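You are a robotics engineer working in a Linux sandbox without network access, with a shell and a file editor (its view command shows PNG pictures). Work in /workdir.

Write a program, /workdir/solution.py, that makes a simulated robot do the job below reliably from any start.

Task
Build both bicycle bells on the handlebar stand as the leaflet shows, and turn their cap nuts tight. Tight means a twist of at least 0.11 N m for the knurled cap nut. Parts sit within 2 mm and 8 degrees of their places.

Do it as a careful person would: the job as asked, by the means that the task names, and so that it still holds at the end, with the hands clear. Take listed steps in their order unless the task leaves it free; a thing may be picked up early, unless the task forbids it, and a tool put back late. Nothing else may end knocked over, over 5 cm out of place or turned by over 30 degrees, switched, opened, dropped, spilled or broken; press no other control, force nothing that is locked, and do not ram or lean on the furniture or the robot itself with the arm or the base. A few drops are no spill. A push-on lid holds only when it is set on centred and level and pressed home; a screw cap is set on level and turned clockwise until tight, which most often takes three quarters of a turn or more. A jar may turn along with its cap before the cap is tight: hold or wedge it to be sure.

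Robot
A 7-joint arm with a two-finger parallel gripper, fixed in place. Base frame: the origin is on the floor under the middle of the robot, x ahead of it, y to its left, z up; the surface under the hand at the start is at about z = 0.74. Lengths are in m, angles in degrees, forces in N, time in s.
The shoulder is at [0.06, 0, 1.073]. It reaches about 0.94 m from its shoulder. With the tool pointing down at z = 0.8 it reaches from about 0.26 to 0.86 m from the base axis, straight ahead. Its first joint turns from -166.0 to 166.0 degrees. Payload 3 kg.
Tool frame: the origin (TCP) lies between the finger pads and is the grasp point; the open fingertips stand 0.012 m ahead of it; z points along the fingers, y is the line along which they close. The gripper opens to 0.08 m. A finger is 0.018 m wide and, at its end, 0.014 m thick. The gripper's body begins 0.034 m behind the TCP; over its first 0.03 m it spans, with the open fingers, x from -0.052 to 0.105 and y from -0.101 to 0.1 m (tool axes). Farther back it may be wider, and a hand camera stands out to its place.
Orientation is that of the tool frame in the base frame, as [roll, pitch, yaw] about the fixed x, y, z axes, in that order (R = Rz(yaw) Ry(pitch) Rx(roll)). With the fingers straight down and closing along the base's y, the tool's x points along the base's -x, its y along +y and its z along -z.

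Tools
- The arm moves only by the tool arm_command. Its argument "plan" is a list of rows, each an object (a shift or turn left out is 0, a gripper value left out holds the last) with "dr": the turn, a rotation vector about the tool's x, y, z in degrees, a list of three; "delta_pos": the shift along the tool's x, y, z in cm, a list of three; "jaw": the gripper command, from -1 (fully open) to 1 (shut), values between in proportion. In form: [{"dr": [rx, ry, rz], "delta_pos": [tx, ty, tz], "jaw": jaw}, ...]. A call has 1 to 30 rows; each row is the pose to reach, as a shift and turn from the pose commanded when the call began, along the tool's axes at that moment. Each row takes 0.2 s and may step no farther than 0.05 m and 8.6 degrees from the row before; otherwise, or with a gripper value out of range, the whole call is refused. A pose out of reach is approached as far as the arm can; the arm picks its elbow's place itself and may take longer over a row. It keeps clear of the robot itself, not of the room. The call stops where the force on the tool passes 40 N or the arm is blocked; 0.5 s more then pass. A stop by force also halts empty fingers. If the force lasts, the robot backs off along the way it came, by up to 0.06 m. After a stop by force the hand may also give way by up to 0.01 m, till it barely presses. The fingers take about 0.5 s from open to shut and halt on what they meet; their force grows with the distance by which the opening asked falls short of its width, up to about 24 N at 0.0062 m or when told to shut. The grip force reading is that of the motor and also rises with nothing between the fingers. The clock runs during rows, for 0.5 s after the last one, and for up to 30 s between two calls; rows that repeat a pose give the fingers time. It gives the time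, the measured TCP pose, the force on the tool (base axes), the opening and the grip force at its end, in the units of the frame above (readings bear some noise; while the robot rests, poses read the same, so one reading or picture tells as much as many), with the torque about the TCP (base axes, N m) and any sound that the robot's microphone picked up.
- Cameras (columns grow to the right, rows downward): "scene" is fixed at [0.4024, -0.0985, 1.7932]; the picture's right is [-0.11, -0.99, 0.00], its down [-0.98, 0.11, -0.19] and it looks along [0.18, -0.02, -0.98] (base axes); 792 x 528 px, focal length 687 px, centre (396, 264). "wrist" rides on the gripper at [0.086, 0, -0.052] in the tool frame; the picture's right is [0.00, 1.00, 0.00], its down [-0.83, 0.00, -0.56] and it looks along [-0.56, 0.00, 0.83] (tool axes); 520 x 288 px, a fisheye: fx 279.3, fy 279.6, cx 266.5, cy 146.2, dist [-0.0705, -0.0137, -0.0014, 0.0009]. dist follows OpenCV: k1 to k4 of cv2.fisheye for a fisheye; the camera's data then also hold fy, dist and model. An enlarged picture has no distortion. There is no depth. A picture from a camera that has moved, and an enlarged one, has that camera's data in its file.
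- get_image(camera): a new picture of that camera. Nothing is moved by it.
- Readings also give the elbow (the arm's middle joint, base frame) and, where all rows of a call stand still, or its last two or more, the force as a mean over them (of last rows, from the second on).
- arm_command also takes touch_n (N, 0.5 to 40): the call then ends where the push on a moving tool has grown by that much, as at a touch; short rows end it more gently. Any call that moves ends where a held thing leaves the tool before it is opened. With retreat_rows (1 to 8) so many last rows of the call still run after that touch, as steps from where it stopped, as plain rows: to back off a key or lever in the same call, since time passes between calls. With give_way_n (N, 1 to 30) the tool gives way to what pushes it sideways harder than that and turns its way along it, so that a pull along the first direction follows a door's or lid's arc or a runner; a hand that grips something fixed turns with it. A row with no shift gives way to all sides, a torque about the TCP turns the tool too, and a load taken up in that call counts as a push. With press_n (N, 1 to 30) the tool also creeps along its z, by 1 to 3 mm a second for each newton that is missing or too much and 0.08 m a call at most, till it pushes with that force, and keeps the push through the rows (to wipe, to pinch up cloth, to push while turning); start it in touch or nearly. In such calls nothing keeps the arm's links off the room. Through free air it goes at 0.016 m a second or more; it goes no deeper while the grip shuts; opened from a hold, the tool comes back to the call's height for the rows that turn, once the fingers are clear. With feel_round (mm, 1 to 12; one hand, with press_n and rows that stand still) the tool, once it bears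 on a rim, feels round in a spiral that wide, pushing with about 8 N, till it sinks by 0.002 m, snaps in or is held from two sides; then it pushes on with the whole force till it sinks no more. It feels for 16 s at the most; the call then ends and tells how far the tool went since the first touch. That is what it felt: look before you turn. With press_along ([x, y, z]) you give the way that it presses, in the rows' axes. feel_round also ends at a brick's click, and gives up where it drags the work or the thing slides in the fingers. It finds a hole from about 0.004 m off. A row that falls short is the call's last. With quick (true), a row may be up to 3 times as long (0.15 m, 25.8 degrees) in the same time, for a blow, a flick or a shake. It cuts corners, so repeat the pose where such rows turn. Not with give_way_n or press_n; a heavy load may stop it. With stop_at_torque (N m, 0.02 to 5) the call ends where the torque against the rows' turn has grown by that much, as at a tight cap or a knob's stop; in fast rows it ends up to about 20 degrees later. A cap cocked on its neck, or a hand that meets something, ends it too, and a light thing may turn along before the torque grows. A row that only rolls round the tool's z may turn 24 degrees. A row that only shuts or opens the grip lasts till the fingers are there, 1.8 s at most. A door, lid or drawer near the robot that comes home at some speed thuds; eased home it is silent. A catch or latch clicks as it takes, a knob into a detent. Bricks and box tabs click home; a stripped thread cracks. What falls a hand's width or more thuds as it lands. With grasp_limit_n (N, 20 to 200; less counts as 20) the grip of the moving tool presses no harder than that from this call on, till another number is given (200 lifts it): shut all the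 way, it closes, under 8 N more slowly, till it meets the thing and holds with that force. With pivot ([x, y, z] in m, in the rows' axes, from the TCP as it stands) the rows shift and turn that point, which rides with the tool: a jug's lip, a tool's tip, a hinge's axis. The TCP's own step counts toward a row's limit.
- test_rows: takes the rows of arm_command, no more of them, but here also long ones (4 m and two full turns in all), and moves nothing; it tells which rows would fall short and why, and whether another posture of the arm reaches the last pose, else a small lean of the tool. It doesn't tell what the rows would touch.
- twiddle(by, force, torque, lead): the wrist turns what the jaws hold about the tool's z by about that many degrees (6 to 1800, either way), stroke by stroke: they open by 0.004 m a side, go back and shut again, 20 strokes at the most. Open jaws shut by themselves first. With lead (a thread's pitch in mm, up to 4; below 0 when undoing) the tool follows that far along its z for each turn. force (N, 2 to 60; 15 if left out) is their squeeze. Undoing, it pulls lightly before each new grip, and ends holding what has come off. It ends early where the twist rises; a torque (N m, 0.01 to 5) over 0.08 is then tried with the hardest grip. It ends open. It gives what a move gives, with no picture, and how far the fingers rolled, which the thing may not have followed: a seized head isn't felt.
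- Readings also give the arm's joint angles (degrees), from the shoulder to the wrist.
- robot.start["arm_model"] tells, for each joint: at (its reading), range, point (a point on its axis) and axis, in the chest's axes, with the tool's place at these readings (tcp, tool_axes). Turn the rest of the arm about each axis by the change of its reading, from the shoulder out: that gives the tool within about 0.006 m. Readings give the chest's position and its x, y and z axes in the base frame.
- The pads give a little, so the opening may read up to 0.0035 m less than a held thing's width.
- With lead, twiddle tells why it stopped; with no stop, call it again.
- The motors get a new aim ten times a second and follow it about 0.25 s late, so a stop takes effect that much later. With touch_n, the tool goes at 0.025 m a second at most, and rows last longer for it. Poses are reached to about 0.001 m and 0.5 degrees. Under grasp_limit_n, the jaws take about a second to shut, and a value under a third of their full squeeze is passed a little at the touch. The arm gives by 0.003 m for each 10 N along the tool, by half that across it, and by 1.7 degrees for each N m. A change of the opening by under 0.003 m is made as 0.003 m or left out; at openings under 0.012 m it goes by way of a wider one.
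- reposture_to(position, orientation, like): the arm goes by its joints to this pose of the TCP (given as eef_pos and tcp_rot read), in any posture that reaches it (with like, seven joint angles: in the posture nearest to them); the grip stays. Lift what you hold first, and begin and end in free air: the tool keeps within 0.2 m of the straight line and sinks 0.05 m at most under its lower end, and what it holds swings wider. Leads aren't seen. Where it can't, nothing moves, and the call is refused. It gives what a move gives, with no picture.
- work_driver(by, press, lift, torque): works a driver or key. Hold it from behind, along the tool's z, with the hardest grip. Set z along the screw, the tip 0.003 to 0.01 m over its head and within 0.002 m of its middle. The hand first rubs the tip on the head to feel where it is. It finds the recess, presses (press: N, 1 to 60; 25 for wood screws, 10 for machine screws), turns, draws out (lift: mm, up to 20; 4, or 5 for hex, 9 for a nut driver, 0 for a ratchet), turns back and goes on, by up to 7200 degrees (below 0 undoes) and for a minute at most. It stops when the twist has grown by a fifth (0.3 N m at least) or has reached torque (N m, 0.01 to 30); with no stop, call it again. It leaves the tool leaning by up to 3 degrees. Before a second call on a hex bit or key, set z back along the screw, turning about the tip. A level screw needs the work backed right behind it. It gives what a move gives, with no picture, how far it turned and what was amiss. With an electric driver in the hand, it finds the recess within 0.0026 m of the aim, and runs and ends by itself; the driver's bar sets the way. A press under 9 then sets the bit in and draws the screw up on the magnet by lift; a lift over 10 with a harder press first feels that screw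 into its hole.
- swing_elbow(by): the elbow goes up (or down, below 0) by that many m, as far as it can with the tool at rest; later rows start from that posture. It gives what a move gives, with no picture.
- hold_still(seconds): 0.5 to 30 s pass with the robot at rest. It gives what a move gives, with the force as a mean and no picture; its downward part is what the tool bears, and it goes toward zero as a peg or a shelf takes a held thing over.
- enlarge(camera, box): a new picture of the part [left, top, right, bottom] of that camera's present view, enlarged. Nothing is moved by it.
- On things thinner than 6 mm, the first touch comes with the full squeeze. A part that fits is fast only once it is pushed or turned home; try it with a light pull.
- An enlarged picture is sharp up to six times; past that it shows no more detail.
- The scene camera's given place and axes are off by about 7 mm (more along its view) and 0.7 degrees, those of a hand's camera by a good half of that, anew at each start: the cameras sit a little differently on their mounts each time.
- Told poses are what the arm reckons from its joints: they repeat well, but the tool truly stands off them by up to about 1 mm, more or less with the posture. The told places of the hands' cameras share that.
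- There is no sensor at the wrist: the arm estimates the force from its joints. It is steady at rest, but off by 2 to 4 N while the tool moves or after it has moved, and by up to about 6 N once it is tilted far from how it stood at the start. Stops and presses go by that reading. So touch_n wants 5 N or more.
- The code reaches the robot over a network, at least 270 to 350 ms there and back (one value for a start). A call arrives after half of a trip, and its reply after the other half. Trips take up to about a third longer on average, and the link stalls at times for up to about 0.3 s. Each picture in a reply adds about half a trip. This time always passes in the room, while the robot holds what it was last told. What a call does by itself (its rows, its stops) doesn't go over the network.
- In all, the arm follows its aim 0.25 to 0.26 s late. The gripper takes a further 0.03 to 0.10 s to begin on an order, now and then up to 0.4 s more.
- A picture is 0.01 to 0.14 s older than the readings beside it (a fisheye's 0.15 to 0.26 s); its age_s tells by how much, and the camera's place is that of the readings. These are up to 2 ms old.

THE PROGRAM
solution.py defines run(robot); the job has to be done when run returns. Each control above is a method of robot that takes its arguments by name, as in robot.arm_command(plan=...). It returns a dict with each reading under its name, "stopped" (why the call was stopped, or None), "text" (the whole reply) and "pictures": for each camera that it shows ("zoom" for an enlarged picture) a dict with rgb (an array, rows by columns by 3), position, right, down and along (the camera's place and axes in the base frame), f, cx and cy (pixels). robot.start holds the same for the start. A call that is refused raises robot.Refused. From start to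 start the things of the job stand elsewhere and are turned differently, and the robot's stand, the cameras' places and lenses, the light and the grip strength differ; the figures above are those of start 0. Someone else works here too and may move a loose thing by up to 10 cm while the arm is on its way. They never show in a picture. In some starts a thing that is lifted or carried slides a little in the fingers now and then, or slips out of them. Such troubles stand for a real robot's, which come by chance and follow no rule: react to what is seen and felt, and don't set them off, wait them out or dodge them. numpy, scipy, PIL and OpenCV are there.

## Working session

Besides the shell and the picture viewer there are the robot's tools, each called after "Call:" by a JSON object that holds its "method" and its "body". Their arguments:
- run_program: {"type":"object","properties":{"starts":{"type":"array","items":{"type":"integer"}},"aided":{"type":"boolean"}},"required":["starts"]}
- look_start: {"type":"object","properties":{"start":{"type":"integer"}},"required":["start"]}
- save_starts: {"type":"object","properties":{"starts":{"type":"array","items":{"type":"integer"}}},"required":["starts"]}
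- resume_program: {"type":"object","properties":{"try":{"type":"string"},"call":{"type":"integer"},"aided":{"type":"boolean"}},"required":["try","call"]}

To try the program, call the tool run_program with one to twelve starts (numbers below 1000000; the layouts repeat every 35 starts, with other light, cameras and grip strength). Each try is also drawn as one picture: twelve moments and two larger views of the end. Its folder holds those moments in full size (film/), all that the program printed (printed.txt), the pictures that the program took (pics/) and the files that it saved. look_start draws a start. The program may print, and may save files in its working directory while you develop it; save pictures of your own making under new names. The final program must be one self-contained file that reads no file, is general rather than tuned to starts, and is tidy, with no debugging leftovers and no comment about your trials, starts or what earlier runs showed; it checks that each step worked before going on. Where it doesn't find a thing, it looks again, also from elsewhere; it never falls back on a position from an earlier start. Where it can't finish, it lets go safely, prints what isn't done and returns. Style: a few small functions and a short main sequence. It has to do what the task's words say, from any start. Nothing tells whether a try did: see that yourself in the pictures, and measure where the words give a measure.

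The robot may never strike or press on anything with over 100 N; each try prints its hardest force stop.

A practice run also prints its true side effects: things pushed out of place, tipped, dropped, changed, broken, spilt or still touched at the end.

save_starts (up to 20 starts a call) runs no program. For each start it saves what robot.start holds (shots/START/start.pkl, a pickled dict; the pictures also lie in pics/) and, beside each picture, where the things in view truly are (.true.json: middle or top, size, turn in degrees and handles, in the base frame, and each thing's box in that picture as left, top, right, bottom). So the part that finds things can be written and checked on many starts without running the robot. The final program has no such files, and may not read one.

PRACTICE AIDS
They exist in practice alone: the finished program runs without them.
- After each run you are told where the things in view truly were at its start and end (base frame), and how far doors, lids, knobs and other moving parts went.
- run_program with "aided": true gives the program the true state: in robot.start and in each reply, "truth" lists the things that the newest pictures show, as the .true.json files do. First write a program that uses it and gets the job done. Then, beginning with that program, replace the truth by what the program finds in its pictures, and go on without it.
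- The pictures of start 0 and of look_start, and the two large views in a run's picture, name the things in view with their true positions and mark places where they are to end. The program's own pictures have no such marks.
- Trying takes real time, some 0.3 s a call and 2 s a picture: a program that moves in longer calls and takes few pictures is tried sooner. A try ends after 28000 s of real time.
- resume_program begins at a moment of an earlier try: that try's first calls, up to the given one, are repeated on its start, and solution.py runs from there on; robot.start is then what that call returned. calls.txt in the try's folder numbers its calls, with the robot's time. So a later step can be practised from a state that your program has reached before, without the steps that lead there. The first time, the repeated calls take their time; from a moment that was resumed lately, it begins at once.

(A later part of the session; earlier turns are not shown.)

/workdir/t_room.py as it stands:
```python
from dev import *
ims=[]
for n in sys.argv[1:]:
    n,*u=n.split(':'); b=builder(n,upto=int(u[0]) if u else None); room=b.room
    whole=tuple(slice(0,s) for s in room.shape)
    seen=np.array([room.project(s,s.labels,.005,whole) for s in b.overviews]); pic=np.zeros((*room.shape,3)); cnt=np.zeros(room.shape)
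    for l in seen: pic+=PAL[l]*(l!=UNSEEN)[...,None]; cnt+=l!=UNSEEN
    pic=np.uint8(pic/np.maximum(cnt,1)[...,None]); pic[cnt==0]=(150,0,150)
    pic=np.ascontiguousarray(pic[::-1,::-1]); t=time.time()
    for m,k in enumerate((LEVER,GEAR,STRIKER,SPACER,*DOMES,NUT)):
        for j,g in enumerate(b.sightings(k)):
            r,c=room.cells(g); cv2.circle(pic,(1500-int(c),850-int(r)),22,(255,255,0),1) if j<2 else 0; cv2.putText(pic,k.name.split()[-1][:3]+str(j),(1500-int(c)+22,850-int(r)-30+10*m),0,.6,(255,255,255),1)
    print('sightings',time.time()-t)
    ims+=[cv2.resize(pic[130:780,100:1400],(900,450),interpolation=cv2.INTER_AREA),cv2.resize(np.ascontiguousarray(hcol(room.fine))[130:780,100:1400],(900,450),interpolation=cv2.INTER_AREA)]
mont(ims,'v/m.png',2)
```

Call:
{"method": "run_program", "body": {"starts": [0,3,4,5,18,21,25,28]}}

```text
start 0: the program ran to its end; ended at 604 s after 282 calls; force stops 4, the hardest at 180 N; side effects: none; picture: runs/014_start0/film.png
truly, at the start (base frame, m): bell stand middle [0.659, -0.195, 0.791], turned 31.0 degrees; thumb lever middle [0.695, -0.027, 0.758], turned 46.0 degrees; bell gear middle [0.525, 0.073, 0.744], turned -17.0 degrees; bell striker middle [0.58, -0.024, 0.755], turned 24.0 degrees; bell spacer middle [0.487, 0.009, 0.744], turned 173.0 degrees; red bell dome middle [0.679, -0.403, 0.76], turned -107.0 degrees; thumb lever middle [0.628, 0.175, 0.746], turned -5.0 degrees; bell gear middle [0.631, 0.076, 0.754], turned 162.0 degrees; bell striker middle [0.578, 0.119, 0.755], turned 169.0 degrees; bell spacer middle [0.722, 0.145, 0.744], turned -27.0 degrees; brass bell dome middle [0.659, -0.55, 0.76], turned -161.0 degrees; knurled cap nut middle [0.634, -0.481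, 0.756], turned 170.0 degrees; knurled cap nut middle [0.596, -0.537, 0.756], turned 179.0 degrees; bell works board middle [0.62, 0.05, 0.748], turned -90.0 degrees; orange t-shirt middle [0.779, 0.27, 0.772], its own corners (two of the hem, then the upper outer ends) [[0.764, 0.355, 0.742], [0.783, 0.278, 0.741], [0.681, 0.221, 0.741], [0.853, 0.326, 0.741]], the middle of its top edge [0.751, 0.18, 0.742], 21% lying open
truly, at the end (base frame, m): bell stand middle [0.659, -0.195, 0.791], turned 31.0 degrees; thumb lever middle [0.621, -0.245, 0.816], turned 88.0 degrees; bell gear middle [0.525, 0.073, 0.744], turned -17.0 degrees; red bell dome middle [0.679, -0.403, 0.76], turned -107.0 degrees; thumb lever middle [0.686, -0.122, 0.754], turned -107.0 degrees; bell gear middle [0.631, 0.076, 0.754], turned 162.0 degrees; bell striker middle [0.578, 0.119, 0.755], turned 169.0 degrees; bell spacer middle [0.722, 0.145, 0.744], turned -27.0 degrees; brass bell dome middle [0.659, -0.55, 0.76], turned -161.0 degrees; knurled cap nut middle [0.634, -0.481, 0.756], turned 170.0 degrees; knurled cap nut middle [0.596, -0.537, 0.756], turned 179.0 degrees; bell works board middle [0.62, 0.05, 0.748], turned -90.0 degrees; bell leaflet middle [0.915, -0.189, 0.873], turned -89.0 degrees; dome board middle [0.613, -0.463, 0.745], turned -91.0 degrees; orange t-shirt middle [0.779, 0.27, 0.772], its own corners (two of the hem, then the upper outer ends) [[0.764, 0.355, 0.742], [0.783, 0.278, 0.741], [0.681, 0.221, 0.741], [0.853, 0.326, 0.741]], the middle of its top edge [0.751, 0.18, 0.742], 21% lying open
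Not done: thumb lever of the right bell, gear of the left bell, gear of the right bell, striker of the left bell, striker of the right bell, spacer of the left bell, spacer of the right bell, red dome of the left bell, brass dome of the right bell, cap nut of the left bell, cap nut of the right bell
end t=604 cpu 63 shots 73

start 3: the program ran to its end; ended at 1246 s after 473 calls; force stops 0; side effects: none; picture: runs/014_start3/film.png
truly, at the start (base frame, m): bell stand middle [0.606, -0.19, 0.791], turned 29.0 degrees; thumb lever middle [0.616, -0.005, 0.758], turned -34.0 degrees; bell gear middle [0.498, 0.087, 0.744], turned -96.0 degrees; bell striker middle [0.535, 0.045, 0.746], turned -153.0 degrees; bell spacer middle [0.571, 0.101, 0.754], turned 115.0 degrees; red bell dome middle [0.583, -0.49, 0.761], turned -25.0 degrees; thumb lever middle [0.598, 0.226, 0.746], turned -6.0 degrees; bell gear middle [0.706, 0.159, 0.744], turned -134.0 degrees; bell striker middle [0.721, 0.042, 0.745], turned -89.0 degrees; bell spacer middle [0.634, 0.175, 0.754], turned 142.0 degrees; brass bell dome middle [0.552, -0.346, 0.759], turned 56.0 degrees; knurled cap nut middle [0.58, -0.43, 0.756], turned -8.0 degrees; knurled cap nut middle [0.656, -0.48, 0.756], turned 43.0 degrees
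truly, at the end (base frame, m): bell stand middle [0.605, -0.189, 0.791], turned 29.0 degrees; thumb lever middle [0.564, -0.237, 0.816], turned 80.0 degrees; red bell dome middle [0.557, -0.216, 0.825], turned -50.0 degrees; thumb lever middle [0.661, -0.184, 0.816], turned 81.0 degrees; brass bell dome middle [0.653, -0.163, 0.825], turned -109.0 degrees; knurled cap nut middle [0.557, -0.216, 0.842], turned -126.0 degrees; knurled cap nut middle [0.653, -0.163, 0.842], turned 106.0 degrees; bell leaflet middle [0.89, -0.267, 0.873], turned -83.0 degrees; dome board middle [0.617, -0.412, 0.745], turned -88.0 degrees; bell works board middle [0.62, 0.1, 0.748], turned -90.0 degrees
end t=1246 cpu 76 shots 132

start 4: the program ran to its end; ended at 1341 s after 692 calls; force stops 0; side effects: none; picture: runs/014_start4/film.png
truly, at the start (base frame, m): bell stand middle [0.707, -0.037, 0.791], turned 32.0 degrees; thumb lever middle [0.72, 0.257, 0.758], turned 5.0 degrees; bell gear middle [0.714, 0.132, 0.754], turned -158.0 degrees; bell striker middle [0.719, 0.188, 0.755], turned -2.0 degrees; bell spacer middle [0.641, 0.225, 0.744], turned -177.0 degrees; red bell dome middle [0.696, -0.39, 0.758], turned -148.0 degrees; thumb lever middle [0.845, 0.183, 0.758], turned -33.0 degrees; bell gear middle [0.702, 0.288, 0.754], turned 103.0 degrees; bell striker middle [0.742, 0.088, 0.746], turned 13.0 degrees; bell spacer middle [0.777, 0.135, 0.754], turned -142.0 degrees; brass bell dome middle [0.755, -0.292, 0.761], turned 60.0 degrees; knurled cap nut middle [0.828, -0.379, 0.756], turned 129.0 degrees; knurled cap nut middle [0.834, -0.308, 0.756], turned 104.0 degrees
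truly, at the end (base frame, m): bell stand middle [0.707, -0.037, 0.791], turned 32.0 degrees; thumb lever middle [0.763, -0.029, 0.816], turned 88.0 degrees; bell gear middle [0.764, 0.004, 0.812], turned -152.0 degrees; bell striker middle [0.661, -0.066, 0.817], turned 38.0 degrees; bell spacer middle [0.641, 0.225, 0.744], turned -177.0 degrees; red bell dome middle [0.696, -0.39, 0.758], turned -148.0 degrees; thumb lever middle [0.669, -0.087, 0.816], turned 88.0 degrees; bell gear middle [0.67, -0.054, 0.812], turned -109.0 degrees; bell striker middle [0.617, 0.099, 0.746], turned 29.0 degrees; bell spacer middle [0.777, 0.134, 0.754], turned -142.0 degrees; brass bell dome middle [0.755, -0.292, 0.761], turned 60.0 degrees; knurled cap nut middle [0.828, -0.379, 0.756], turned 129.0 degrees; knurled cap nut middle [0.834, -0.308, 0.756], turned 104.0 degrees; dome board middle [0.762, -0.314, 0.745], turned -94.0 degrees; bell leaflet middle [1.051, -0.092, 0.873], turned -81.0 degrees
Not done: striker of the right bell, spacer of the left bell, spacer of the right bell, red dome of the left bell, brass dome of the right bell, cap nut of the left bell, cap nut of the right bell
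end t=1341 cpu 189 shots 213

start 5: the program ran to its end; ended at 1296 s after 490 calls; force stops 0; side effects: none; picture: runs/014_start5/film.png
truly, at the start (base frame, m): bell stand middle [0.618, -0.01, 0.791], turned -63.0 degrees; thumb lever middle [0.592, 0.319, 0.758], turned -7.0 degrees; bell gear middle [0.463, 0.187, 0.744], turned 70.0 degrees; bell striker middle [0.533, 0.191, 0.747], turned -35.0 degrees; bell spacer middle [0.493, 0.259, 0.744], turned -168.0 degrees; red bell dome middle [0.658, -0.225, 0.761], turned 90.0 degrees; thumb lever middle [0.621, 0.388, 0.746], turned 156.0 degrees; bell gear middle [0.662, 0.263, 0.754], turned 83.0 degrees; bell striker middle [0.629, 0.202, 0.755], turned -143.0 degrees; bell spacer middle [0.546, 0.356, 0.746], turned -99.0 degrees; brass bell dome middle [0.582, -0.225, 0.761], turned 90.0 degrees; knurled cap nut middle [0.547, -0.304, 0.756], turned -40.0 degrees; knurled cap nut middle [0.551, -0.339, 0.756], turned 70.0 degrees; dome board middle [0.62, -0.26, 0.745], turned -90.0 degrees
truly, at the end (base frame, m): bell stand middle [0.617, -0.009, 0.791], turned -63.0 degrees; thumb lever middle [0.57, 0.032, 0.816], turned -7.0 degrees; red bell dome middle [0.592, 0.039, 0.825], turned 23.0 degrees; thumb lever middle [0.621, -0.065, 0.816], turned -6.0 degrees; brass bell dome middle [0.642, -0.058, 0.825], turned 33.0 degrees; knurled cap nut middle [0.592, 0.039, 0.842], turned -58.0 degrees; knurled cap nut middle [0.642, -0.058, 0.842], turned 136.0 degrees; dome board middle [0.621, -0.26, 0.745], turned -90.0 degrees; bell leaflet middle [0.894, 0.072, 0.873], turned -79.0 degrees; bell works board middle [0.623, 0.255, 0.748], turned -97.0 degrees
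end t=1296 cpu 75 shots 133

start 18: the program ran to its end; ended at 1308 s after 513 calls; force stops 0; side effects: none; picture: runs/014_start18/film.png
truly, at the start (base frame, m): bell stand middle [0.599, 0.493, 0.791], turned 31.0 degrees; thumb lever middle [0.475, 0.546, 0.758], turned -108.0 degrees; bell gear middle [0.376, 0.495, 0.744], turned 133.0 degrees; bell striker middle [0.343, 0.606, 0.745], turned -149.0 degrees; bell spacer middle [0.345, 0.522, 0.744], turned -79.0 degrees; red bell dome middle [0.7, 0.277, 0.758], turned 46.0 degrees; thumb lever middle [0.375, 0.707, 0.758], turned 99.0 degrees; bell gear middle [0.511, 0.583, 0.754], turned 53.0 degrees; bell striker middle [0.491, 0.688, 0.755], turned 71.0 degrees; bell spacer middle [0.328, 0.69, 0.744], turned -13.0 degrees; brass bell dome middle [0.896, 0.309, 0.759], turned -24.0 degrees; knurled cap nut middle [0.793, 0.206, 0.756], turned -142.0 degrees; knurled cap nut middle [0.726, 0.343, 0.746], turned -67.0 degrees; bell works board middle [0.438, 0.651, 0.748], turned -45.0 degrees
truly, at the end (base frame, m): bell stand middle [0.598, 0.492, 0.791], turned 31.0 degrees; thumb lever middle [0.56, 0.443, 0.816], turned 87.0 degrees; red bell dome middle [0.551, 0.464, 0.825], turned 68.0 degrees; thumb lever middle [0.654, 0.5, 0.816], turned 88.0 degrees; brass bell dome middle [0.645, 0.521, 0.825], turned -80.0 degrees; knurled cap nut middle [0.551, 0.464, 0.842], turned -175.0 degrees; knurled cap nut middle [0.645, 0.521, 0.842], turned -87.0 degrees; bell leaflet middle [0.864, 0.612, 0.873], turned -50.0 degrees; bell works board middle [0.438, 0.651, 0.748], turned -45.0 degrees; dome board middle [0.799, 0.29, 0.745], turned -45.0 degrees
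end t=1307 cpu 85 shots 163

start 21: the program ran to its end; ended at 455 s after 232 calls; force stops 1, the hardest at 40 N; side effects: none; picture: runs/014_start21/film.png
truly, at the start (base frame, m): bell stand middle [0.559, 0.47, 0.791], turned -170.0 degrees; thumb lever middle [0.326, 0.72, 0.758], turned 163.0 degrees; bell gear middle [0.372, 0.667, 0.754], turned 141.0 degrees; bell striker middle [0.349, 0.628, 0.746], turned -43.0 degrees; bell spacer middle [0.323, 0.567, 0.744], turned 122.0 degrees; red bell dome middle [0.778, 0.39, 0.761], turned 28.0 degrees; thumb lever middle [0.395, 0.793, 0.76], turned 178.0 degrees; bell gear middle [0.447, 0.693, 0.755], turned 57.0 degrees; bell striker middle [0.45, 0.608, 0.755], turned 142.0 degrees; bell spacer middle [0.39, 0.712, 0.754], turned 26.0 degrees; brass bell dome middle [0.705, 0.323, 0.761], turned 133.0 degrees; knurled cap nut middle [0.807, 0.295, 0.756], turned -82.0 degrees; knurled cap nut middle [0.681, 0.398, 0.746], turned -144.0 degrees
truly, at the end (base frame, m): bell stand middle [0.559, 0.47, 0.791], turned -170.0 degrees; thumb lever middle [0.613, 0.503, 0.816], turned -113.0 degrees; bell gear middle [0.372, 0.667, 0.754], turned 141.0 degrees; bell striker middle [0.349, 0.628, 0.746], turned -43.0 degrees; bell spacer middle [0.323, 0.567, 0.744], turned 122.0 degrees; red bell dome middle [0.778, 0.39, 0.761], turned 28.0 degrees; thumb lever middle [0.394, 0.828, 0.748], turned 171.0 degrees; bell gear middle [0.447, 0.693, 0.755], turned 57.0 degrees; bell striker middle [0.45, 0.608, 0.755], turned 142.0 degrees; bell spacer middle [0.39, 0.712, 0.754], turned 26.0 degrees; brass bell dome middle [0.705, 0.323, 0.761], turned 133.0 degrees; knurled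 cap nut middle [0.807, 0.295, 0.756], turned -82.0 degrees; knurled cap nut middle [0.681, 0.398, 0.746], turned -144.0 degrees; bell works board middle [0.405, 0.689, 0.748], turned -39.0 degrees; orange t-shirt middle [0.361, 0.954, 0.772], its own corners (two of the hem, then the upper outer ends) [[0.29, 1.003, 0.742], [0.358, 0.962, 0.741], [0.325, 0.85, 0.741], [0.373, 1.046, 0.741]], the middle of its top edge [0.405, 0.87, 0.742], 21% lying open; bell leaflet middle [0.75, 0.733, 0.873], turned -38.0 degrees
Not done: thumb lever of the right bell, gear of the left bell, gear of the right bell, striker of the left bell, striker of the right bell, spacer of the left bell, spacer of the right bell, red dome of the left bell, brass dome of the right bell, cap nut of the left bell, cap nut of the right bell
end t=455 cpu 44 shots 63

start 25: the program ran to its end; ended at 762 s after 382 calls; force stops 0; side effects: none; picture: runs/014_start25/film.png
truly, at the start (base frame, m): bell stand middle [0.675, -0.063, 0.791], turned -62.0 degrees; thumb lever middle [0.58, 0.277, 0.754], turned -155.0 degrees; bell gear middle [0.538, 0.22, 0.744], turned 52.0 degrees; bell striker middle [0.584, 0.148, 0.746], turned -132.0 degrees; bell spacer middle [0.54, 0.132, 0.744], turned -66.0 degrees; red bell dome middle [0.714, -0.302, 0.761], turned 61.0 degrees; thumb lever middle [0.661, 0.259, 0.758], turned -134.0 degrees; bell gear middle [0.729, 0.202, 0.754], turned -48.0 degrees; bell striker middle [0.661, 0.081, 0.745], turned 18.0 degrees; bell spacer middle [0.708, 0.125, 0.754], turned 90.0 degrees; brass bell dome middle [0.631, -0.287, 0.761], turned -5.0 degrees; knurled cap nut middle [0.585, -0.389, 0.747], turned 168.0 degrees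; knurled cap nut middle [0.586, -0.223, 0.746], turned 96.0 degrees; bell works board middle [0.67, 0.2, 0.748], turned -90.0 degrees
truly, at the end (base frame, m): bell stand middle [0.675, -0.063, 0.791], turned -62.0 degrees; thumb lever middle [0.627, -0.022, 0.816], turned -5.0 degrees; bell gear middle [0.66, -0.025, 0.812], turned -161.0 degrees; bell striker middle [0.649, -0.014, 0.817], turned -62.0 degrees; bell spacer middle [0.54, 0.132, 0.744], turned -66.0 degrees; red bell dome middle [0.714, -0.302, 0.761], turned 61.0 degrees; thumb lever middle [0.68, -0.119, 0.816], turned -5.0 degrees; bell gear middle [0.713, -0.122, 0.812], turned -87.0 degrees; bell striker middle [0.535, 0.349, 0.746], turned 123.0 degrees; bell spacer middle [0.708, 0.125, 0.754], turned 90.0 degrees; brass bell dome middle [0.631, -0.287, 0.761], turned -5.0 degrees; knurled cap nut middle [0.585, -0.389, 0.747], turned 168.0 degrees; knurled cap nut middle [0.586, -0.223, 0.746], turned 96.0 degrees; dome board middle [0.668, -0.302, 0.745], turned -94.0 degrees
Not done: striker of the right bell, spacer of the left bell, spacer of the right bell, red dome of the left bell, brass dome of the right bell, cap nut of the left bell, cap nut of the right bell
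end t=762 cpu 99 shots 126

start 28: the program ran to its end; ended at 1661 s after 795 calls; force stops 0; side effects: none; picture: runs/014_start28/film.png
truly, at the start (base frame, m): bell stand middle [0.625, 0.449, 0.791], turned 22.0 degrees; thumb lever middle [0.474, 0.517, 0.746], turned -135.0 degrees; bell gear middle [0.445, 0.594, 0.754], turned -152.0 degrees; bell striker middle [0.346, 0.53, 0.745], turned -139.0 degrees; bell spacer middle [0.365, 0.626, 0.754], turned -148.0 degrees; red bell dome middle [0.827, 0.342, 0.761], turned -1.0 degrees; thumb lever middle [0.402, 0.69, 0.758], turned 139.0 degrees; bell gear middle [0.457, 0.686, 0.754], turned 135.0 degrees; bell striker middle [0.488, 0.626, 0.755], turned -98.0 degrees; bell spacer middle [0.306, 0.664, 0.744], turned 153.0 degrees; brass bell dome middle [0.704, 0.318, 0.761], turned 168.0 degrees; knurled cap nut middle [0.742, 0.379, 0.747], turned 84.0 degrees; knurled cap nut middle [0.823, 0.163, 0.747], turned 38.0 degrees; bell works board middle [0.438, 0.651, 0.748], turned -45.0 degrees
truly, at the end (base frame, m): bell stand middle [0.625, 0.448, 0.791], turned 22.0 degrees; thumb lever middle [0.681, 0.447, 0.816], turned 82.0 degrees; red bell dome middle [0.574, 0.427, 0.825], turned 167.0 degrees; thumb lever middle [0.579, 0.406, 0.816], turned 79.0 degrees; brass bell dome middle [0.675, 0.469, 0.825], turned -17.0 degrees; knurled cap nut middle [0.574, 0.268, 0.746], turned -134.0 degrees; knurled cap nut middle [0.574, 0.428, 0.842], turned -87.0 degrees; dome board middle [0.79, 0.29, 0.745], turned -47.0 degrees; bell works board middle [0.438, 0.651, 0.748], turned -45.0 degrees
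Not done: cap nut of the right bell
end t=1661 cpu 122 shots 196
```

```bash
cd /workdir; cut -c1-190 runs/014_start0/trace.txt
```

```text
stand [0.94, 0.9, 0.94, 0.9]
calibration [0.29, 0.19]
  71 #18 examine thumb lever [ 0.688 -0.034  0.75 ] share 0.61 agree 0.93 tilt 1 [ 0.696 -0.027  0.758]
  71 #18  grasp cost 2.1 own 1.3 True w 14 lean 17 pitch 16 [0. 0. 8.]
  85 #19  pre-grasp share 0.77 [0.1 0.1 0.4]
  89 #19  down miss [-0.3  0.5 -0.7] F [1.1 0.  0.8]
  91 #19  gripped 13.4 F [1.1 0.  0.9]
  94 #20  in hand share 0.57 [-0.1  0.1  0.5] [ 0.1 -0.4  0.1]
  94 #20  seating cost 0.8
 107 #21  in hand share 0.52 [ 0.4  0.1 -0.8] [-0.2  1.7  0.1]
 107 #22  bell share 0.65 [ 0.3 -0.   0.3]
 112 #22  insert miss [ 0.1  0.3 -0. ] F [1.8 0.6 4.7] False
 116 #23  bell share 0.65 [-0.2 -0.1 -0.1]
 116 #23  seated share 0.74 [0.1 0.  0.6] [ 0.1 -0.2 -0.2]
 128 #25 examine thumb lever [0.613 0.173 0.75 ] share 0.62 agree 0.86 tilt 90 [0.628 0.175 0.746]
 128 #25  grasp cost 14.1 own 2.8 False w 55 lean 15 pitch 76 [ 2. -0. 11.]
 134 #26  pre-grasp share 0.71 [-0.1 -0.  -0.3]
 139 #26  down miss [ 0.5 -0.5  0.3] F [0.  0.1 3.4]
 140 #26  gripped 54.0 F [-0.1  0.1  2.2]
 143 #27  in hand share 0.55 [-0.2  0.3 -0. ] [-1.1 -0.6 -0.5]
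 158 #27  set down miss [ 0.1 -0.3  0.5] tilt 25
 170 #29 examine thumb lever [0.577 0.262 0.756] share 0.63 agree 0.91 tilt 1 [0.565 0.262 0.748]
 170 #29  grasp cost 0.3 own 0.1 True w 14 lean 1 pitch 0 [-0.  0.  6.]
 177 #30  pre-grasp share 0.77 [ 0.1 -0.   0.1]
 182 #30  down miss [-0.2  0.2  0.1] F [-0.3  1.3  0.3]
 183 #30  gripped 13.4 F [-0.1  1.2  0.2]
 186 #31  in hand share 0.66 [ 0.6  0.  -0. ] [-0.2 -0.2 -0.2]
 186 #31  seating cost 0.2
  STOP t=192 the held thing left the tool; the commanded pose is now the measured one
  NOTE t=192 heard: thud
 228 #40 examine thumb lever [ 0.691 -0.105  0.75 ] share 0.62 agree 0.92 tilt 166 [ 0.686 -0.121  0.754]
 228 #40  grasp cost 46.9 own 23.5 False w 14 lean 34 pitch 160 [ 2.  0. 11.]
 240 #41  pre-grasp share 0.69 [ 0.  -0.2  0.5]
 244 #41  down miss [ 0.5 -0.  10. ] F [0.2 1.3 2.7]
 266 #43 examine thumb lever [ 0.686 -0.121  0.754] share 0.34 agree 0.65 tilt 178 [ 0.688 -0.122  0.751]
 266 #43  grasp cost 36.8 own 11.3 False w 14 lean 22 pitch 156 [-0. -0. 10.]
 282 #44  pre-grasp share 0.15 [-0.6 -0.1  0.3]
 298 #46 examine thumb lever [ 0.688 -0.122  0.751] share 0.28 agree 0.62 tilt 69 [ 0.689 -0.124  0.75 ]
 298 #46  grasp cost 53.9 own 45.8 False w 55 lean 21 pitch 48 [-4. -0. 10.]
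  STOP t=311 stopped in row 5: the force on the tool passed its limit at 180 N (the readings are from after the stop); the commanded pose is now the measured one
 324 #48 examine thumb lever [ 0.689 -0.124  0.75 ] share 0.32 agree 0.80 tilt 174 [ 0.689 -0.122  0.751]
 324 #48  grasp cost 46.8 own 10.9 False w 14 lean 21 pitch 164 [-2. -0.  9.]
 338 #49  pre-grasp share 0.21 [-1.  -0.3  0.6]
 359 #51 examine thumb lever [ 0.689 -0.122  0.751] share 0.31 agree 0.57 tilt 39 [ 0.691 -0.125  0.752]
 359 #51  grasp cost 60.1 own 48.3 False w 55 lean 23 pitch 16 [ 2. -0. 10.]
  STOP t=369 stopped in row 5: the force on the tool passed its limit at 109 N (the readings are from after the stop); the commanded pose is now the measured one
 382 #53 examine thumb lever [ 0.691 -0.125  0.752] share 0.25 agree 0.77 tilt 176 [ 0.688 -0.123  0.751]
 399 #55 examine thumb lever [ 0.691 -0.105  0.75 ] share 0.31 agree 0.72 tilt 178 [ 0.69  -0.123  0.749]
 399 #55  grasp cost 44.6 own 11.1 False w 14 lean 23 pitch 156 [ 2.  0. 10.]
 413 #56  pre-grasp share 0.14 [ 0.6  0.2 -0.4]
 427 #58 examine thumb lever [ 0.69  -0.123  0.749] share 0.41 agree 0.82 tilt 171 [ 0.686 -0.122  0.753]
 427 #58  grasp cost 49.1 own 28.0 False w 14 lean 53 pitch 136 [-5.5  0.   9. ]
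 438 #59  pre-grasp share 0.60 [0.1 0.1 0.1]
 442 #59  down miss [ 1.   0.1 11.8] F [2.  1.5 1.8]
 462 #61 examine thumb lever [ 0.686 -0.122  0.753] share 0.62 agree 0.86 tilt 166 [ 0.686 -0.121  0.754]
 462 #61  grasp cost 52.7 own 30.5 False w 55 lean 39 pitch 144 [ 2. -0.  8.]
  STOP t=478 stopped in row 5: the force on the tool passed its limit at 81 N (the readings are from after the stop); the commanded pose is now the measured one
 496 #63 examine thumb lever [ 0.686 -0.121  0.754] share 0.34 agree 0.65 tilt 176 [ 0.688 -0.123  0.751]
 496 #63  grasp cost 49.0 own 11.5 False w 14 lean 24 pitch 156 [ 2.  0. 11.]
 512 #64  pre-grasp share 0.15 [-0.6 -0.2  0.6]
 526 #66 examine thumb lever [ 0.688 -0.123  0.751] share 0.41 agree 0.83 tilt 170 [ 0.686 -0.122  0.752]
 526 #66  grasp cost 53.5 own 28.5 False w 14 lean 54 pitch 136 [-5.5 -0.   9. ]
 537 #67  pre-grasp share 0.64 [-0.3  0.1  0.2]
 541 #67  down miss [ 0.5  0.4 12.6] F [1.8 0.9 2.9]
 561 #69 examine thumb lever [ 0.686 -0.122  0.752] share 0.33 agree 0.66 tilt 179 [ 0.688 -0.123  0.751]
 561 #69  grasp cost 53.1 own 11.6 False w 14 lean 23 pitch 156 [ 2. -0. 10.]
 577 #70  pre-grasp share 0.15 [-0.6 -0.3  0.8]
 588 #72 examine thumb lever [ 0.688 -0.123  0.751] share 0.57 agree 0.85 tilt 167 [ 0.686 -0.122  0.754]
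 588 #72  grasp cost 56.9 own 35.3 False w 55 lean 57 pitch 124 [-2. -0.  7.]
  STOP t=602 stopped in row 6: the force on the tool passed its limit at 67 N (the readings are from after the stop); the commanded pose is now the measured one
Not done: thumb lever of the right bell, gear of the left bell, gear of the right bell, striker of the left bell, striker of the right bell, spacer of the left bell, spacer of the right bell
end t=604 cpu 63 shots 73
```

View /workdir/runs/014_start0/film.png

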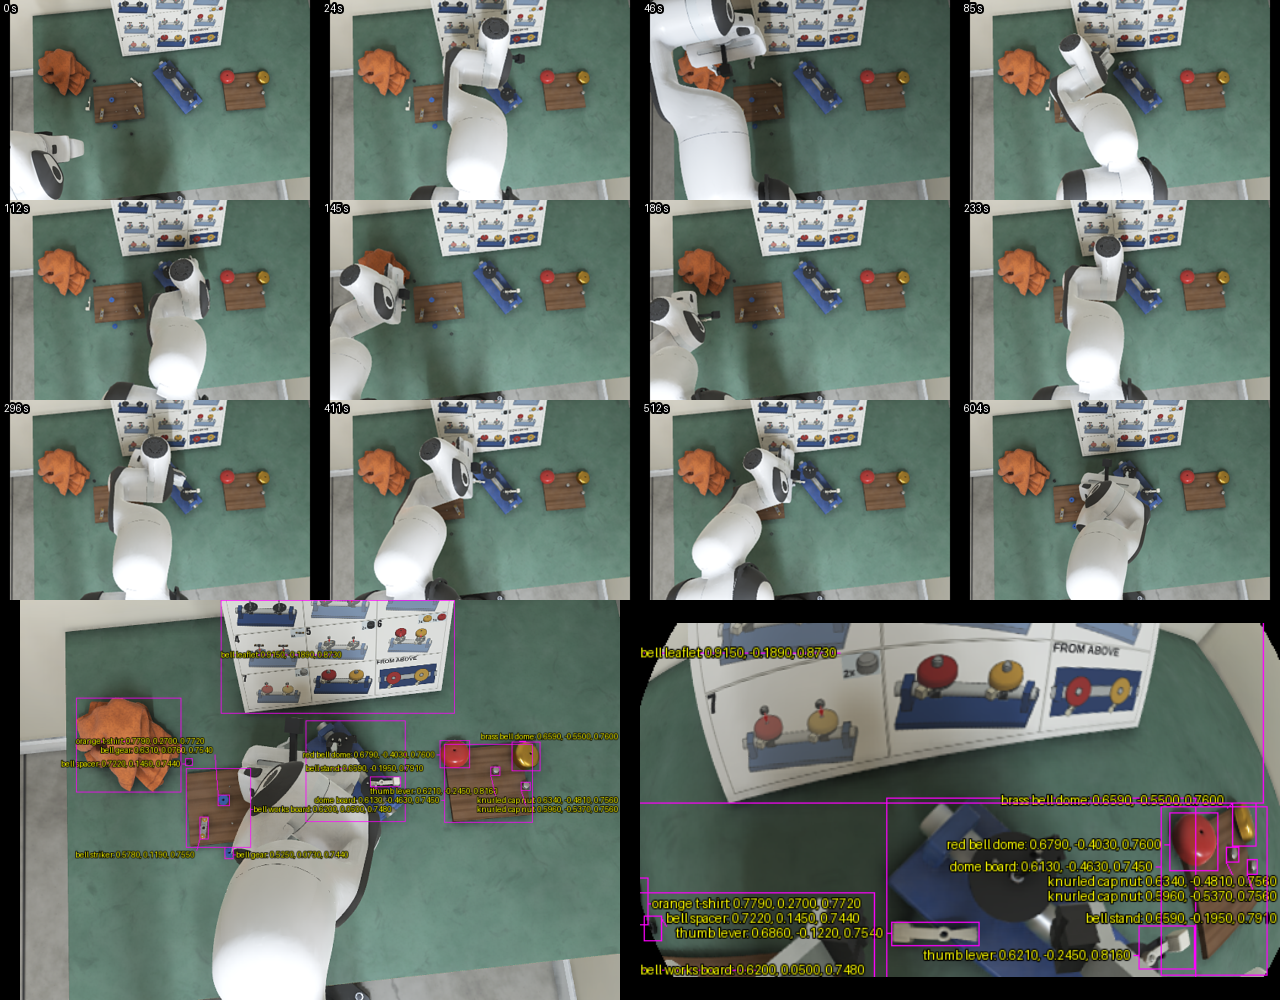

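```bash
cd /workdir && grep -c "left the tool" runs/014_*/trace.txt; grep -h -B2 -A3 "left the tool" runs/014_start{3,4,5,18,21,25,28}/trace.txt | cut -c1-150 | head -50; echo ---- 21; tail -n +15 runs/014_start21/trace.txt | cut -c1-170
```

```text
runs/014_start0/trace.txt:1
runs/014_start18/trace.txt:0
runs/014_start21/trace.txt:0
runs/014_start25/trace.txt:0
runs/014_start28/trace.txt:2
runs/014_start3/trace.txt:0
runs/014_start4/trace.txt:0
runs/014_start5/trace.txt:0
 432 #69  down miss [-0.2  0.4 -0.4] F [ 1.2 -0.6  1.4]
 434 #69  gripped 11.1 F [ 1.2 -0.6  1.3]
  STOP t=436 stopped in row 8: the held thing left the tool; the commanded pose is now the measured one
 449 #71 examine spacer [0.365 0.626 0.753] share 0.69 agree 0.91 tilt 1 [0.366 0.626 0.753]
 449 #71  grasp cost 1.3 own 1.3 True w 12 lean 1 pitch 0 [-0. -0. 10.]
 458 #72  pre-grasp share 0.71 [-0.2  0.1  0.2]
--
 467 #73  in hand share 0.81 [-0.1 -0.1 -0.2] [0.2 0.3 0. ]
 467 #73  seating cost 0.1
  STOP t=469 stopped in row 6: the held thing left the tool; the commanded pose is now the measured one
  NOTE t=469 heard: thud
 504 #82 examine spacer [0.308 0.592 0.75 ] share 0.73 agree 0.83 tilt 1 [0.309 0.594 0.743]
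 504 #82  grasp cost 1.3 own 1.3 True w 12 lean 1 pitch 0 [-0. -0. 10.]
---- 21
 119 #25 examine thumb lever [0.408 0.792 0.75 ] share 0.73 agree 0.94 tilt 34 [0.395 0.793 0.759]
 119 #25  grasp cost 33.3 own 23.4 False w 55 lean 49 pitch 72 [-5.5 -0.   7. ]
 127 #26  pre-grasp share 0.76 [-0.3  0.4 -0.2]
 131 #26  down miss [ 2.6 -0.   8.6] F [-0.5 -1.6  1.1]
 143 #28 examine thumb lever [0.395 0.793 0.759] share 0.68 agree 0.94 tilt 28 [0.396 0.798 0.756]
 143 #28  grasp cost 24.0 own 11.5 False w 55 lean 35 pitch 56 [-5.5 -0.   8. ]
 154 #29  pre-grasp share 0.80 [ 0.   0.4 -0.1]
 158 #29  down miss [1.7 0.4 5.5] F [-0.1 -2.8  2.6]
 178 #31 examine thumb lever [0.396 0.798 0.756] share 0.70 agree 0.94 tilt 28 [0.395 0.8   0.756]
 178 #31  grasp cost 27.4 own 10.9 False w 55 lean 34 pitch 56 [-5.5 -0.   8. ]
 188 #32  pre-grasp share 0.80 [ 0.2 -0.1 -0.2]
 193 #32  down miss [ 2.2 -0.3  5.8] F [-0.5 -0.7  1.8]
 213 #34 examine thumb lever [0.395 0.8   0.756] share 0.71 agree 0.94 tilt 28 [0.395 0.801 0.755]
 213 #34  grasp cost 31.0 own 10.5 False w 55 lean 33 pitch 56 [-5.5  0.   8. ]
 223 #35  pre-grasp share 0.80 [-0.3  0.1 -0.1]
 227 #35  down miss [ 2.3 -0.2  5.2] F [-0.9 -2.6  4.2]
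 247 #37 examine thumb lever [0.395 0.801 0.755] share 0.73 agree 0.94 tilt 28 [0.395 0.802 0.755]
 247 #37  grasp cost 30.6 own 10.1 False w 55 lean 32 pitch 56 [-5.5  0.   8. ]
 257 #38  pre-grasp share 0.79 [-0.2  0.2  0.2]
 261 #38  down miss [ 1.5 -0.1  5. ] F [ 0.7 -1.4  1.3]
 269 #40 examine thumb lever [0.395 0.802 0.755] share 0.74 agree 0.94 tilt 28 [0.395 0.802 0.755]
 269 #40  grasp cost 32.1 own 22.1 False w 55 lean 51 pitch 76 [-7. -0.  7.]
 282 #41  pre-grasp share 0.78 [-0.1  0.8 -0.1]
 286 #41  down miss [ 1.  -0.5  4.3] F [-0.3 -1.5  2.5]
 302 #43 examine thumb lever [0.395 0.802 0.755] share 0.66 agree 0.92 tilt 0 [0.394 0.808 0.748]
 302 #43  grasp cost 29.5 own 21.5 False w 55 lean 36 pitch 36 [-2.  0. 11.]
 310 #44  pre-grasp share 0.80 [ 0.2  0.3 -0.6]
  STOP t=314 stopped in row 7: the force on the tool passed its limit at 40 N (the readings are from after the stop); the commanded pose is now the measured one
 314 #44  down miss [0.4 0.2 4.2] F [ 0.5 -1.1  0.2]
 328 #46 examine thumb lever [0.394 0.808 0.748] share 0.69 agree 0.74 tilt 1 [0.394 0.808 0.747]
 328 #46  grasp cost 38.8 own 27.2 False w 55 lean 39 pitch 40 [-5.5 -0.  11. ]
 338 #47  pre-grasp share 0.81 [ 0.2  0.3 -0.1]
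 342 #47  down miss [0.1 0.5 2.5] F [-0.5 -3.1  3.5]
 356 #49 examine thumb lever [0.394 0.808 0.747] share 0.67 agree 0.75 tilt 0 [0.394 0.807 0.747]
 356 #49  grasp cost 42.8 own 26.9 False w 55 lean 36 pitch 36 [-2. -0. 11.]
 366 #50  pre-grasp share 0.79 [ 0.2  0.2 -0.3]
 371 #50  down miss [0.4 0.5 4.7] F [-0.3  0.7  2.1]
 384 #52 examine thumb lever [0.394 0.807 0.747] share 0.68 agree 0.75 tilt 1 [0.394 0.808 0.747]
 384 #52  grasp cost 48.4 own 28.8 False w 55 lean 39 pitch 40 [-5.5 -0.  11. ]
 394 #53  pre-grasp share 0.78 [ 0.3 -0.  -0.2]
 399 #53  down miss [ 0.4 -0.1  2.4] F [-0.6 -0.8  3.7]
 401 #53  gripped 53.8 F [2.3 0.8 3.1]
 404 #54  in hand share 0.76 [-0.4 -0.3  0.4] [-0.3  1.3 -0.4]
 406 #54  set down miss [187.4 242.9 102. ] tilt 1
  NOTE t=408 heard: thud
 416 #56 examine thumb lever [0.395 0.807 0.85 ] share 0.26 agree -0.07 tilt 93 [0.381 0.845 0.901]
 429 #58 examine thumb lever [0.353 0.718 0.75 ] share 0.11 agree -0.50 tilt 32 [0.368 0.657 0.78 ]
 437 #60 examine thumb lever [0.419 0.791 0.75 ] share 0.59 agree 0.93 tilt 0 [0.394 0.828 0.746]
 451 #62 examine thumb lever [0.394 0.828 0.746] share 0.73 agree 0.92 tilt 1 [0.394 0.828 0.747]
Not done: thumb lever of the right bell, gear of the left bell, gear of the right bell, striker of the left bell, striker of the right bell, spacer of the left bell, spac
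end t=455 cpu 44 shots 63
```

```bash
cd /workdir && python t_room.py 014_start21 014_start0 2>&1 | tail -3; echo ---- 25; tail -n +50 runs/014_start25/trace.txt | grep -v "pre-grasp\|bell share" | cut -c1-150
```

```text
sightings 2.9203097820281982
sightings 2.8812077045440674
---- 25
 254 #45  insert miss [ 0.5 -0.1  9.3] F [ 1.6 -0.3 -0.5] True
  STOP t=257 stopped in row 3: it sank and bears again, or is held from two sides; the commanded pose is now the measured one
 257 #45  felt miss [-0.8 -0.   0.9] F [ 2.   1.1 -0.2]
 260 #46  seated share 0.50 [ 0.  -0.   0.3] [-0.2  0.1  3.3]
 271 #48 examine striker [0.584 0.148 0.749] share 0.60 agree 0.77 tilt 17 [0.584 0.148 0.745]
 271 #48  grasp cost 9.5 own 9.3 True w 12 lean 14 pitch 4 [ 0.  0. 10.]
 289 #49  down miss [-0.7  0.6  1.7] F [0.7 0.9 4.1]
 291 #49  gripped 10.9 F [1.1 0.9 5.9]
 294 #50  in hand share 0.65 [-0.5 -0.1  0.2] [ 0.  -0.3  0.5]
 294 #50  seating cost 0.2
 305 #51  in hand share 0.64 [ 2.   0.1 -1.3] [-2.2  0.7  0.1]
 305 #52  seating cost 0.2
 311 #53  in hand share 0.63 [ 0.1 -0.  -0.1] [ 0.5  0.2 -0. ]
 316 #54  insert miss [ 0.1  0.3 30.4] F [1.5 3.4 0.8] True
  STOP t=320 stopped in row 3: it sank and bears again, or is held from two sides; the commanded pose is now the measured one
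 320 #54  felt miss [-0.7  1.1 -0.6] F [-0.6  1.   0.8]
 323 #55  seated share 0.66 [-0.2  0.   0.1] [ 0.1 -0.  -0.6]
 339 #57 examine striker [0.662 0.081 0.749] share 0.53 agree 0.84 tilt 177 [0.661 0.08  0.742]
 339 #57  grasp cost 35.4 own 14.5 False w 12 lean 35 pitch 148 [ 7.  0. 10.]
 360 #58  down miss [ 0.4  0.  11.1] F [0.4 3.6 1.2]
 379 #60 examine striker [0.661 0.08  0.742] share 0.59 agree 0.83 tilt 180 [0.661 0.08  0.742]
 379 #60  grasp cost 36.5 own 6.5 False w 44 lean 28 pitch 152 [ 7. -0. 11.]
 395 #61  down miss [ 0.1 -0.6  1.2] F [-1.3  3.   0.5]
 396 #61  gripped 43.2 F [-1.2  3.1  0.2]
 399 #62  in hand share 0.50 [ 1.1  0.4 -0. ] [3.  0.2 1.3]
 412 #62  set down miss [ 0.4 -0.2  0.2] tilt 99
 425 #64 examine striker [0.528 0.344 0.755] share 0.33 agree 0.03 tilt 29 [0.533 0.348 0.742]
 434 #66 examine striker [0.682 0.28  0.749] share 0.05 agree -0.23 tilt 43 [0.658 0.261 0.827]
 444 #68 examine striker [0.603 0.29  0.749] share 0.03 agree -0.34 tilt 81 [0.596 0.263 0.825]
 477 #77 examine striker [0.536 0.347 0.749] share 0.27 agree 0.28 tilt 97 [0.536 0.349 0.744]
 490 #79 examine striker [ 0.583 -0.387  0.749] share 0.15 agree -0.07 tilt 37 [ 0.584 -0.388  0.747]
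 500 #81 examine striker [ 0.586 -0.223  0.749] share 0.12 agree -0.13 tilt 7 [ 0.592 -0.226  0.735]
 516 #83 examine striker [ 0.61  -0.007  0.759] share 0.06 agree 0.54 tilt 180 [0.637 0.014 0.75 ]
 536 #85 examine striker [0.663 0.022 0.759] share 0.00 agree -0.06 tilt 100 [ 0.635 -0.008  0.745]
 554 #87 examine striker [ 0.635 -0.053  0.759] share 0.06 agree 0.23 tilt 75 [ 0.633 -0.045  0.797]
 566 #89 examine striker [ 0.688 -0.025  0.759] share 0.11 agree 0.15 tilt 101 [0.638 0.003 0.781]
 587 #91 examine striker [ 0.661 -0.101  0.759] share 0.08 agree 0.12 tilt 38 [ 0.695 -0.108  0.77 ]
 603 #93 examine striker [ 0.714 -0.072  0.759] share 0.14 agree -0.07 tilt 30 [ 0.716 -0.096  0.799]
 620 #95 examine striker [ 0.686 -0.148  0.759] share 0.36 agree 0.41 tilt 66 [ 0.734 -0.14   0.766]
 629 #97 examine striker [ 0.734 -0.14   0.766] share 0.02 agree 0.00 tilt 179 [ 0.697 -0.121  0.774]
 653 #99 examine striker [ 0.739 -0.119  0.759] share 0.08 agree 0.30 tilt 37 [ 0.716 -0.151  0.766]
 666 #101 examine striker [ 0.648 -0.015  0.816] share 0.16 agree 0.13 tilt 35 [ 0.633 -0.023  0.838]
 679 #103 examine striker [ 0.701 -0.111  0.816] share 0.06 agree 0.68 tilt 76 [ 0.732 -0.15   0.763]
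  NO WAY to [ 0.6821 -0.2748  1.09  ]
  NO WAY to [0.7402 0.0019 1.09  ]
  NO WAY to [0.6807 0.2783 1.09  ]
 708 #112 examine striker [ 0.583 -0.387  0.749] share 0.12 agree -0.05 tilt 177 [ 0.597 -0.388  0.752]
 736 #121 examine striker [0.534 0.348 0.749] share 0.26 agree 0.14 tilt 102 [0.536 0.349 0.745]
 749 #123 examine striker [ 0.584 -0.222  0.749] share 0.12 agree -0.08 tilt 36 [ 0.591 -0.222  0.745]
 758 #125 examine striker [ 0.583 -0.387  0.749] share 0.14 agree -0.06 tilt 36 [ 0.584 -0.388  0.747]
Not done: striker of the right bell, spacer of the left bell, spacer of the right bell, red dome of the left bell, brass dome of the right bell, cap n
end t=762 cpu 99 shots 126
```

View /workdir/v/m.png

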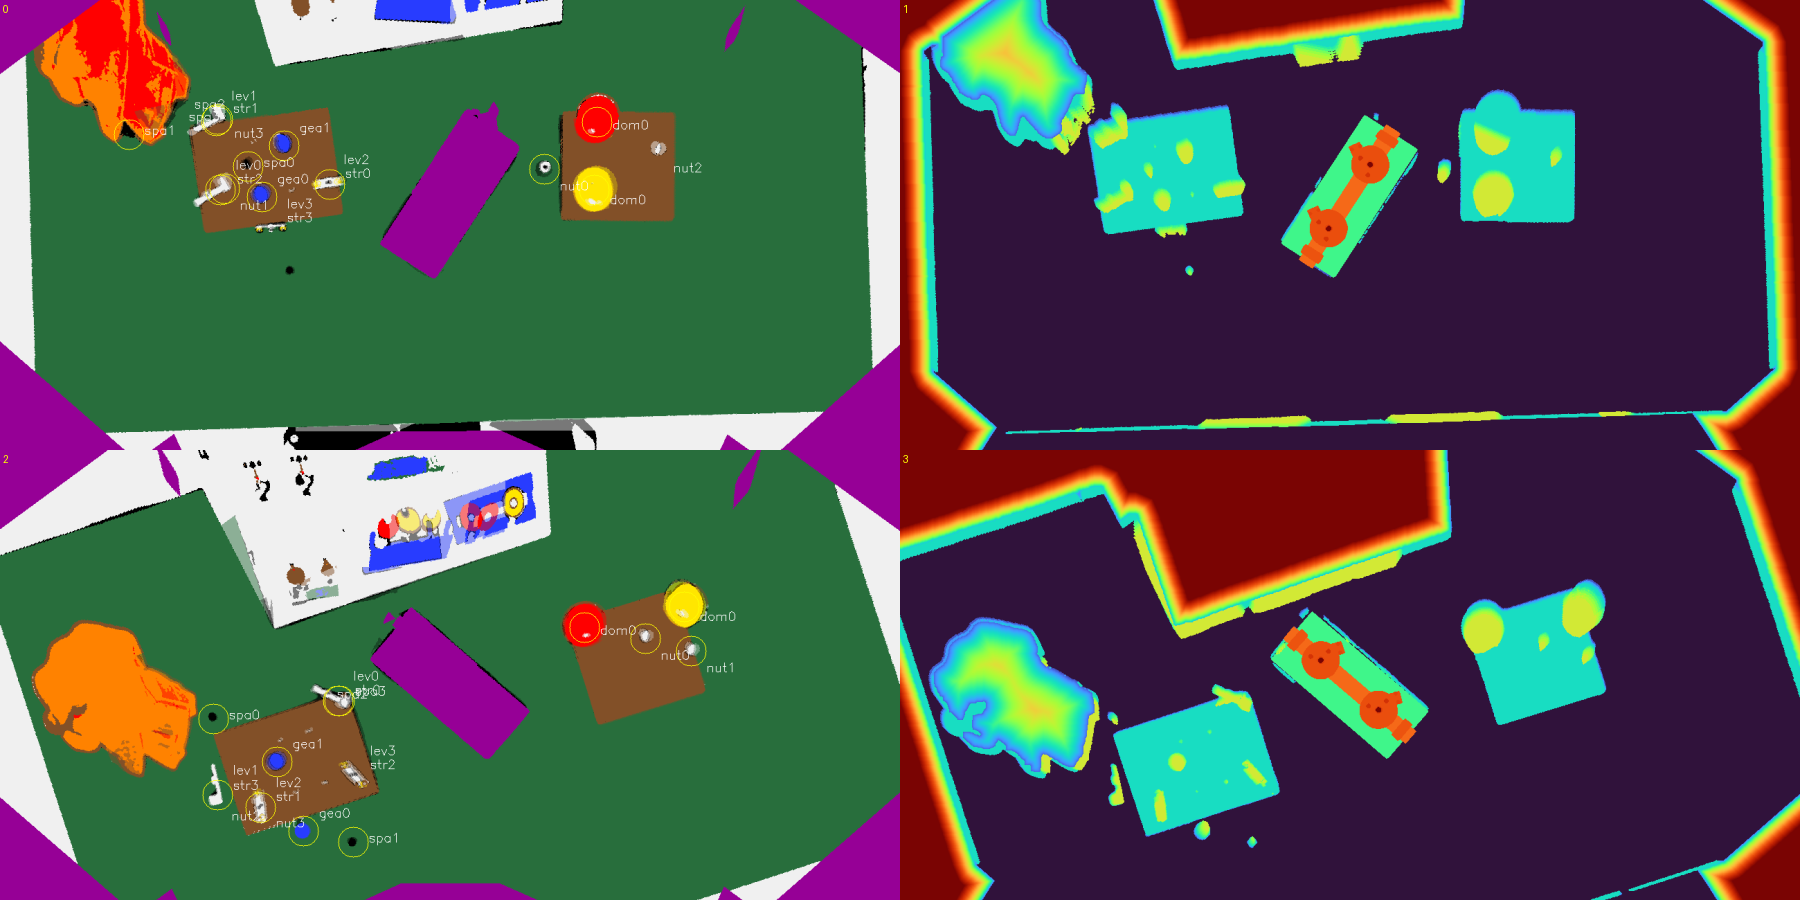

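```bash
cd /workdir && echo ---- 4; tail -n +60 runs/014_start4/trace.txt | grep -v "pre-grasp\|bell share" | cut -c1-130 | awk '!/share 0.[01]/' | head -70
```

```text
---- 4
 298 #52  grasp cost 0.5 own 0.4 True w 12 lean 1 pitch 0 [ 0.  0. 10.]
 310 #53  down miss [-0.1  0.   0.1] F [ 0.  -0.4  0. ]
 312 #53  gripped 10.7 F [ 0.1 -0.5  0.1]
 314 #54  in hand share 0.74 [ 0.5  0.  -0.1] [-0.8  0.2 -0.1]
 314 #54  seating cost 0.1
 321 #55  in hand share 0.52 [-1.2 -0.1  1.1] [ 0.9 -0.5  0.3]
 328 #56  insert miss [ 0.7  0.4 -0. ] F [3.2 1.  4. ] False
 331 #57  seated share 0.76 [-0.1  0.  -0.2] [-0.8 -0.3  0.2]
 344 #59 examine striker [0.742 0.087 0.75 ] share 0.43 agree 0.32 tilt 103 [0.741 0.088 0.746]
 388 #70 examine striker [0.742 0.087 0.75 ] share 0.38 agree 0.31 tilt 96 [0.742 0.087 0.746]
 431 #76 examine striker [ 0.655 -0.105  0.759] share 0.29 agree -0.28 tilt 34 [ 0.651 -0.063  0.751]
 462 #80 examine striker [ 0.7   -0.077  0.759] share 0.30 agree 0.22 tilt 68 [ 0.669 -0.071  0.781]
 534 #88 examine striker [ 0.791 -0.021  0.759] share 0.27 agree 0.19 tilt 179 [0.778 0.023 0.77 ]
 571 #92 examine striker [ 0.661 -0.066  0.817] share 0.39 agree 0.42 tilt 74 [ 0.626 -0.086  0.791]
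 585 #94 examine striker [ 0.626 -0.086  0.791] share 0.32 agree 0.60 tilt 168 [ 0.622 -0.086  0.792]
 585 #94  grasp cost 36.3 own 15.3 False w 12 lean 44 pitch 148 [-0.  0.  7.]
 629 #99 examine striker [0.742 0.087 0.75 ] share 0.40 agree 0.32 tilt 102 [0.743 0.088 0.746]
 673 #110 examine striker [0.742 0.087 0.75 ] share 0.38 agree 0.30 tilt 96 [0.742 0.087 0.746]
 746 #120 examine striker [ 0.7   -0.077  0.759] share 0.26 agree 0.27 tilt 68 [ 0.67  -0.071  0.782]
 847 #132 examine striker [ 0.791 -0.021  0.759] share 0.28 agree 0.17 tilt 179 [0.777 0.024 0.77 ]
 884 #136 examine striker [ 0.661 -0.066  0.817] share 0.40 agree 0.42 tilt 75 [ 0.626 -0.085  0.79 ]
 897 #138 examine striker [ 0.626 -0.085  0.79 ] share 0.29 agree 0.49 tilt 38 [ 0.627 -0.089  0.784]
 897 #138  grasp cost 33.0 own 25.8 False w 44 lean 46 pitch 8 [-2. -0.  8.]
 930 #141 examine striker [ 0.627 -0.089  0.784] share 0.39 agree 0.26 tilt 2 [ 0.629 -0.087  0.793]
 947 #143 examine striker [0.742 0.087 0.75 ] share 0.46 agree 0.43 tilt 103 [0.742 0.088 0.747]
 947 #143  grasp cost 28.6 own 8.7 False w 44 lean 21 pitch 124 [-7.  0.  9.]
 959 #144  down miss [0.1 0.2 0. ] F [ 0.1  2.4 -0.3]
 961 #144  gripped 42.9 F [-1.2  1.6  1.5]
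 964 #145  in hand share 0.40 [0.3 0.1 0.6] [-0.4  4.3 -0.9]
 973 #145  set down miss [ 0.3 -0.3 -0.2] tilt 64
 985 #147 examine striker [0.617 0.098 0.747] share 0.26 agree 0.08 tilt 74 [0.616 0.098 0.747]
1040 #160 examine striker [0.617 0.098 0.75 ] share 0.42 agree 0.29 tilt 67 [0.617 0.098 0.745]
1118 #170 examine striker [ 0.7   -0.077  0.759] share 0.34 agree 0.29 tilt 71 [ 0.669 -0.073  0.783]
1193 #180 examine striker [ 0.791 -0.021  0.759] share 0.22 agree 0.17 tilt 178 [0.777 0.024 0.769]
1229 #184 examine striker [ 0.661 -0.066  0.817] share 0.25 agree 0.55 tilt 38 [ 0.625 -0.084  0.794]
  NO WAY to [0.6676 0.3056 1.09  ]
  NO WAY to [0.7393 0.0321 1.09  ]
  NO WAY to [ 0.6936 -0.247   1.09  ]
1317 #208 examine striker [0.617 0.098 0.75 ] share 0.37 agree 0.28 tilt 71 [0.617 0.098 0.744]
Not done: striker of the right bell, spacer of the left bell, spacer of the right bell, red dome of the left bell, brass dome of t
end t=1341 cpu 189 shots 213
```

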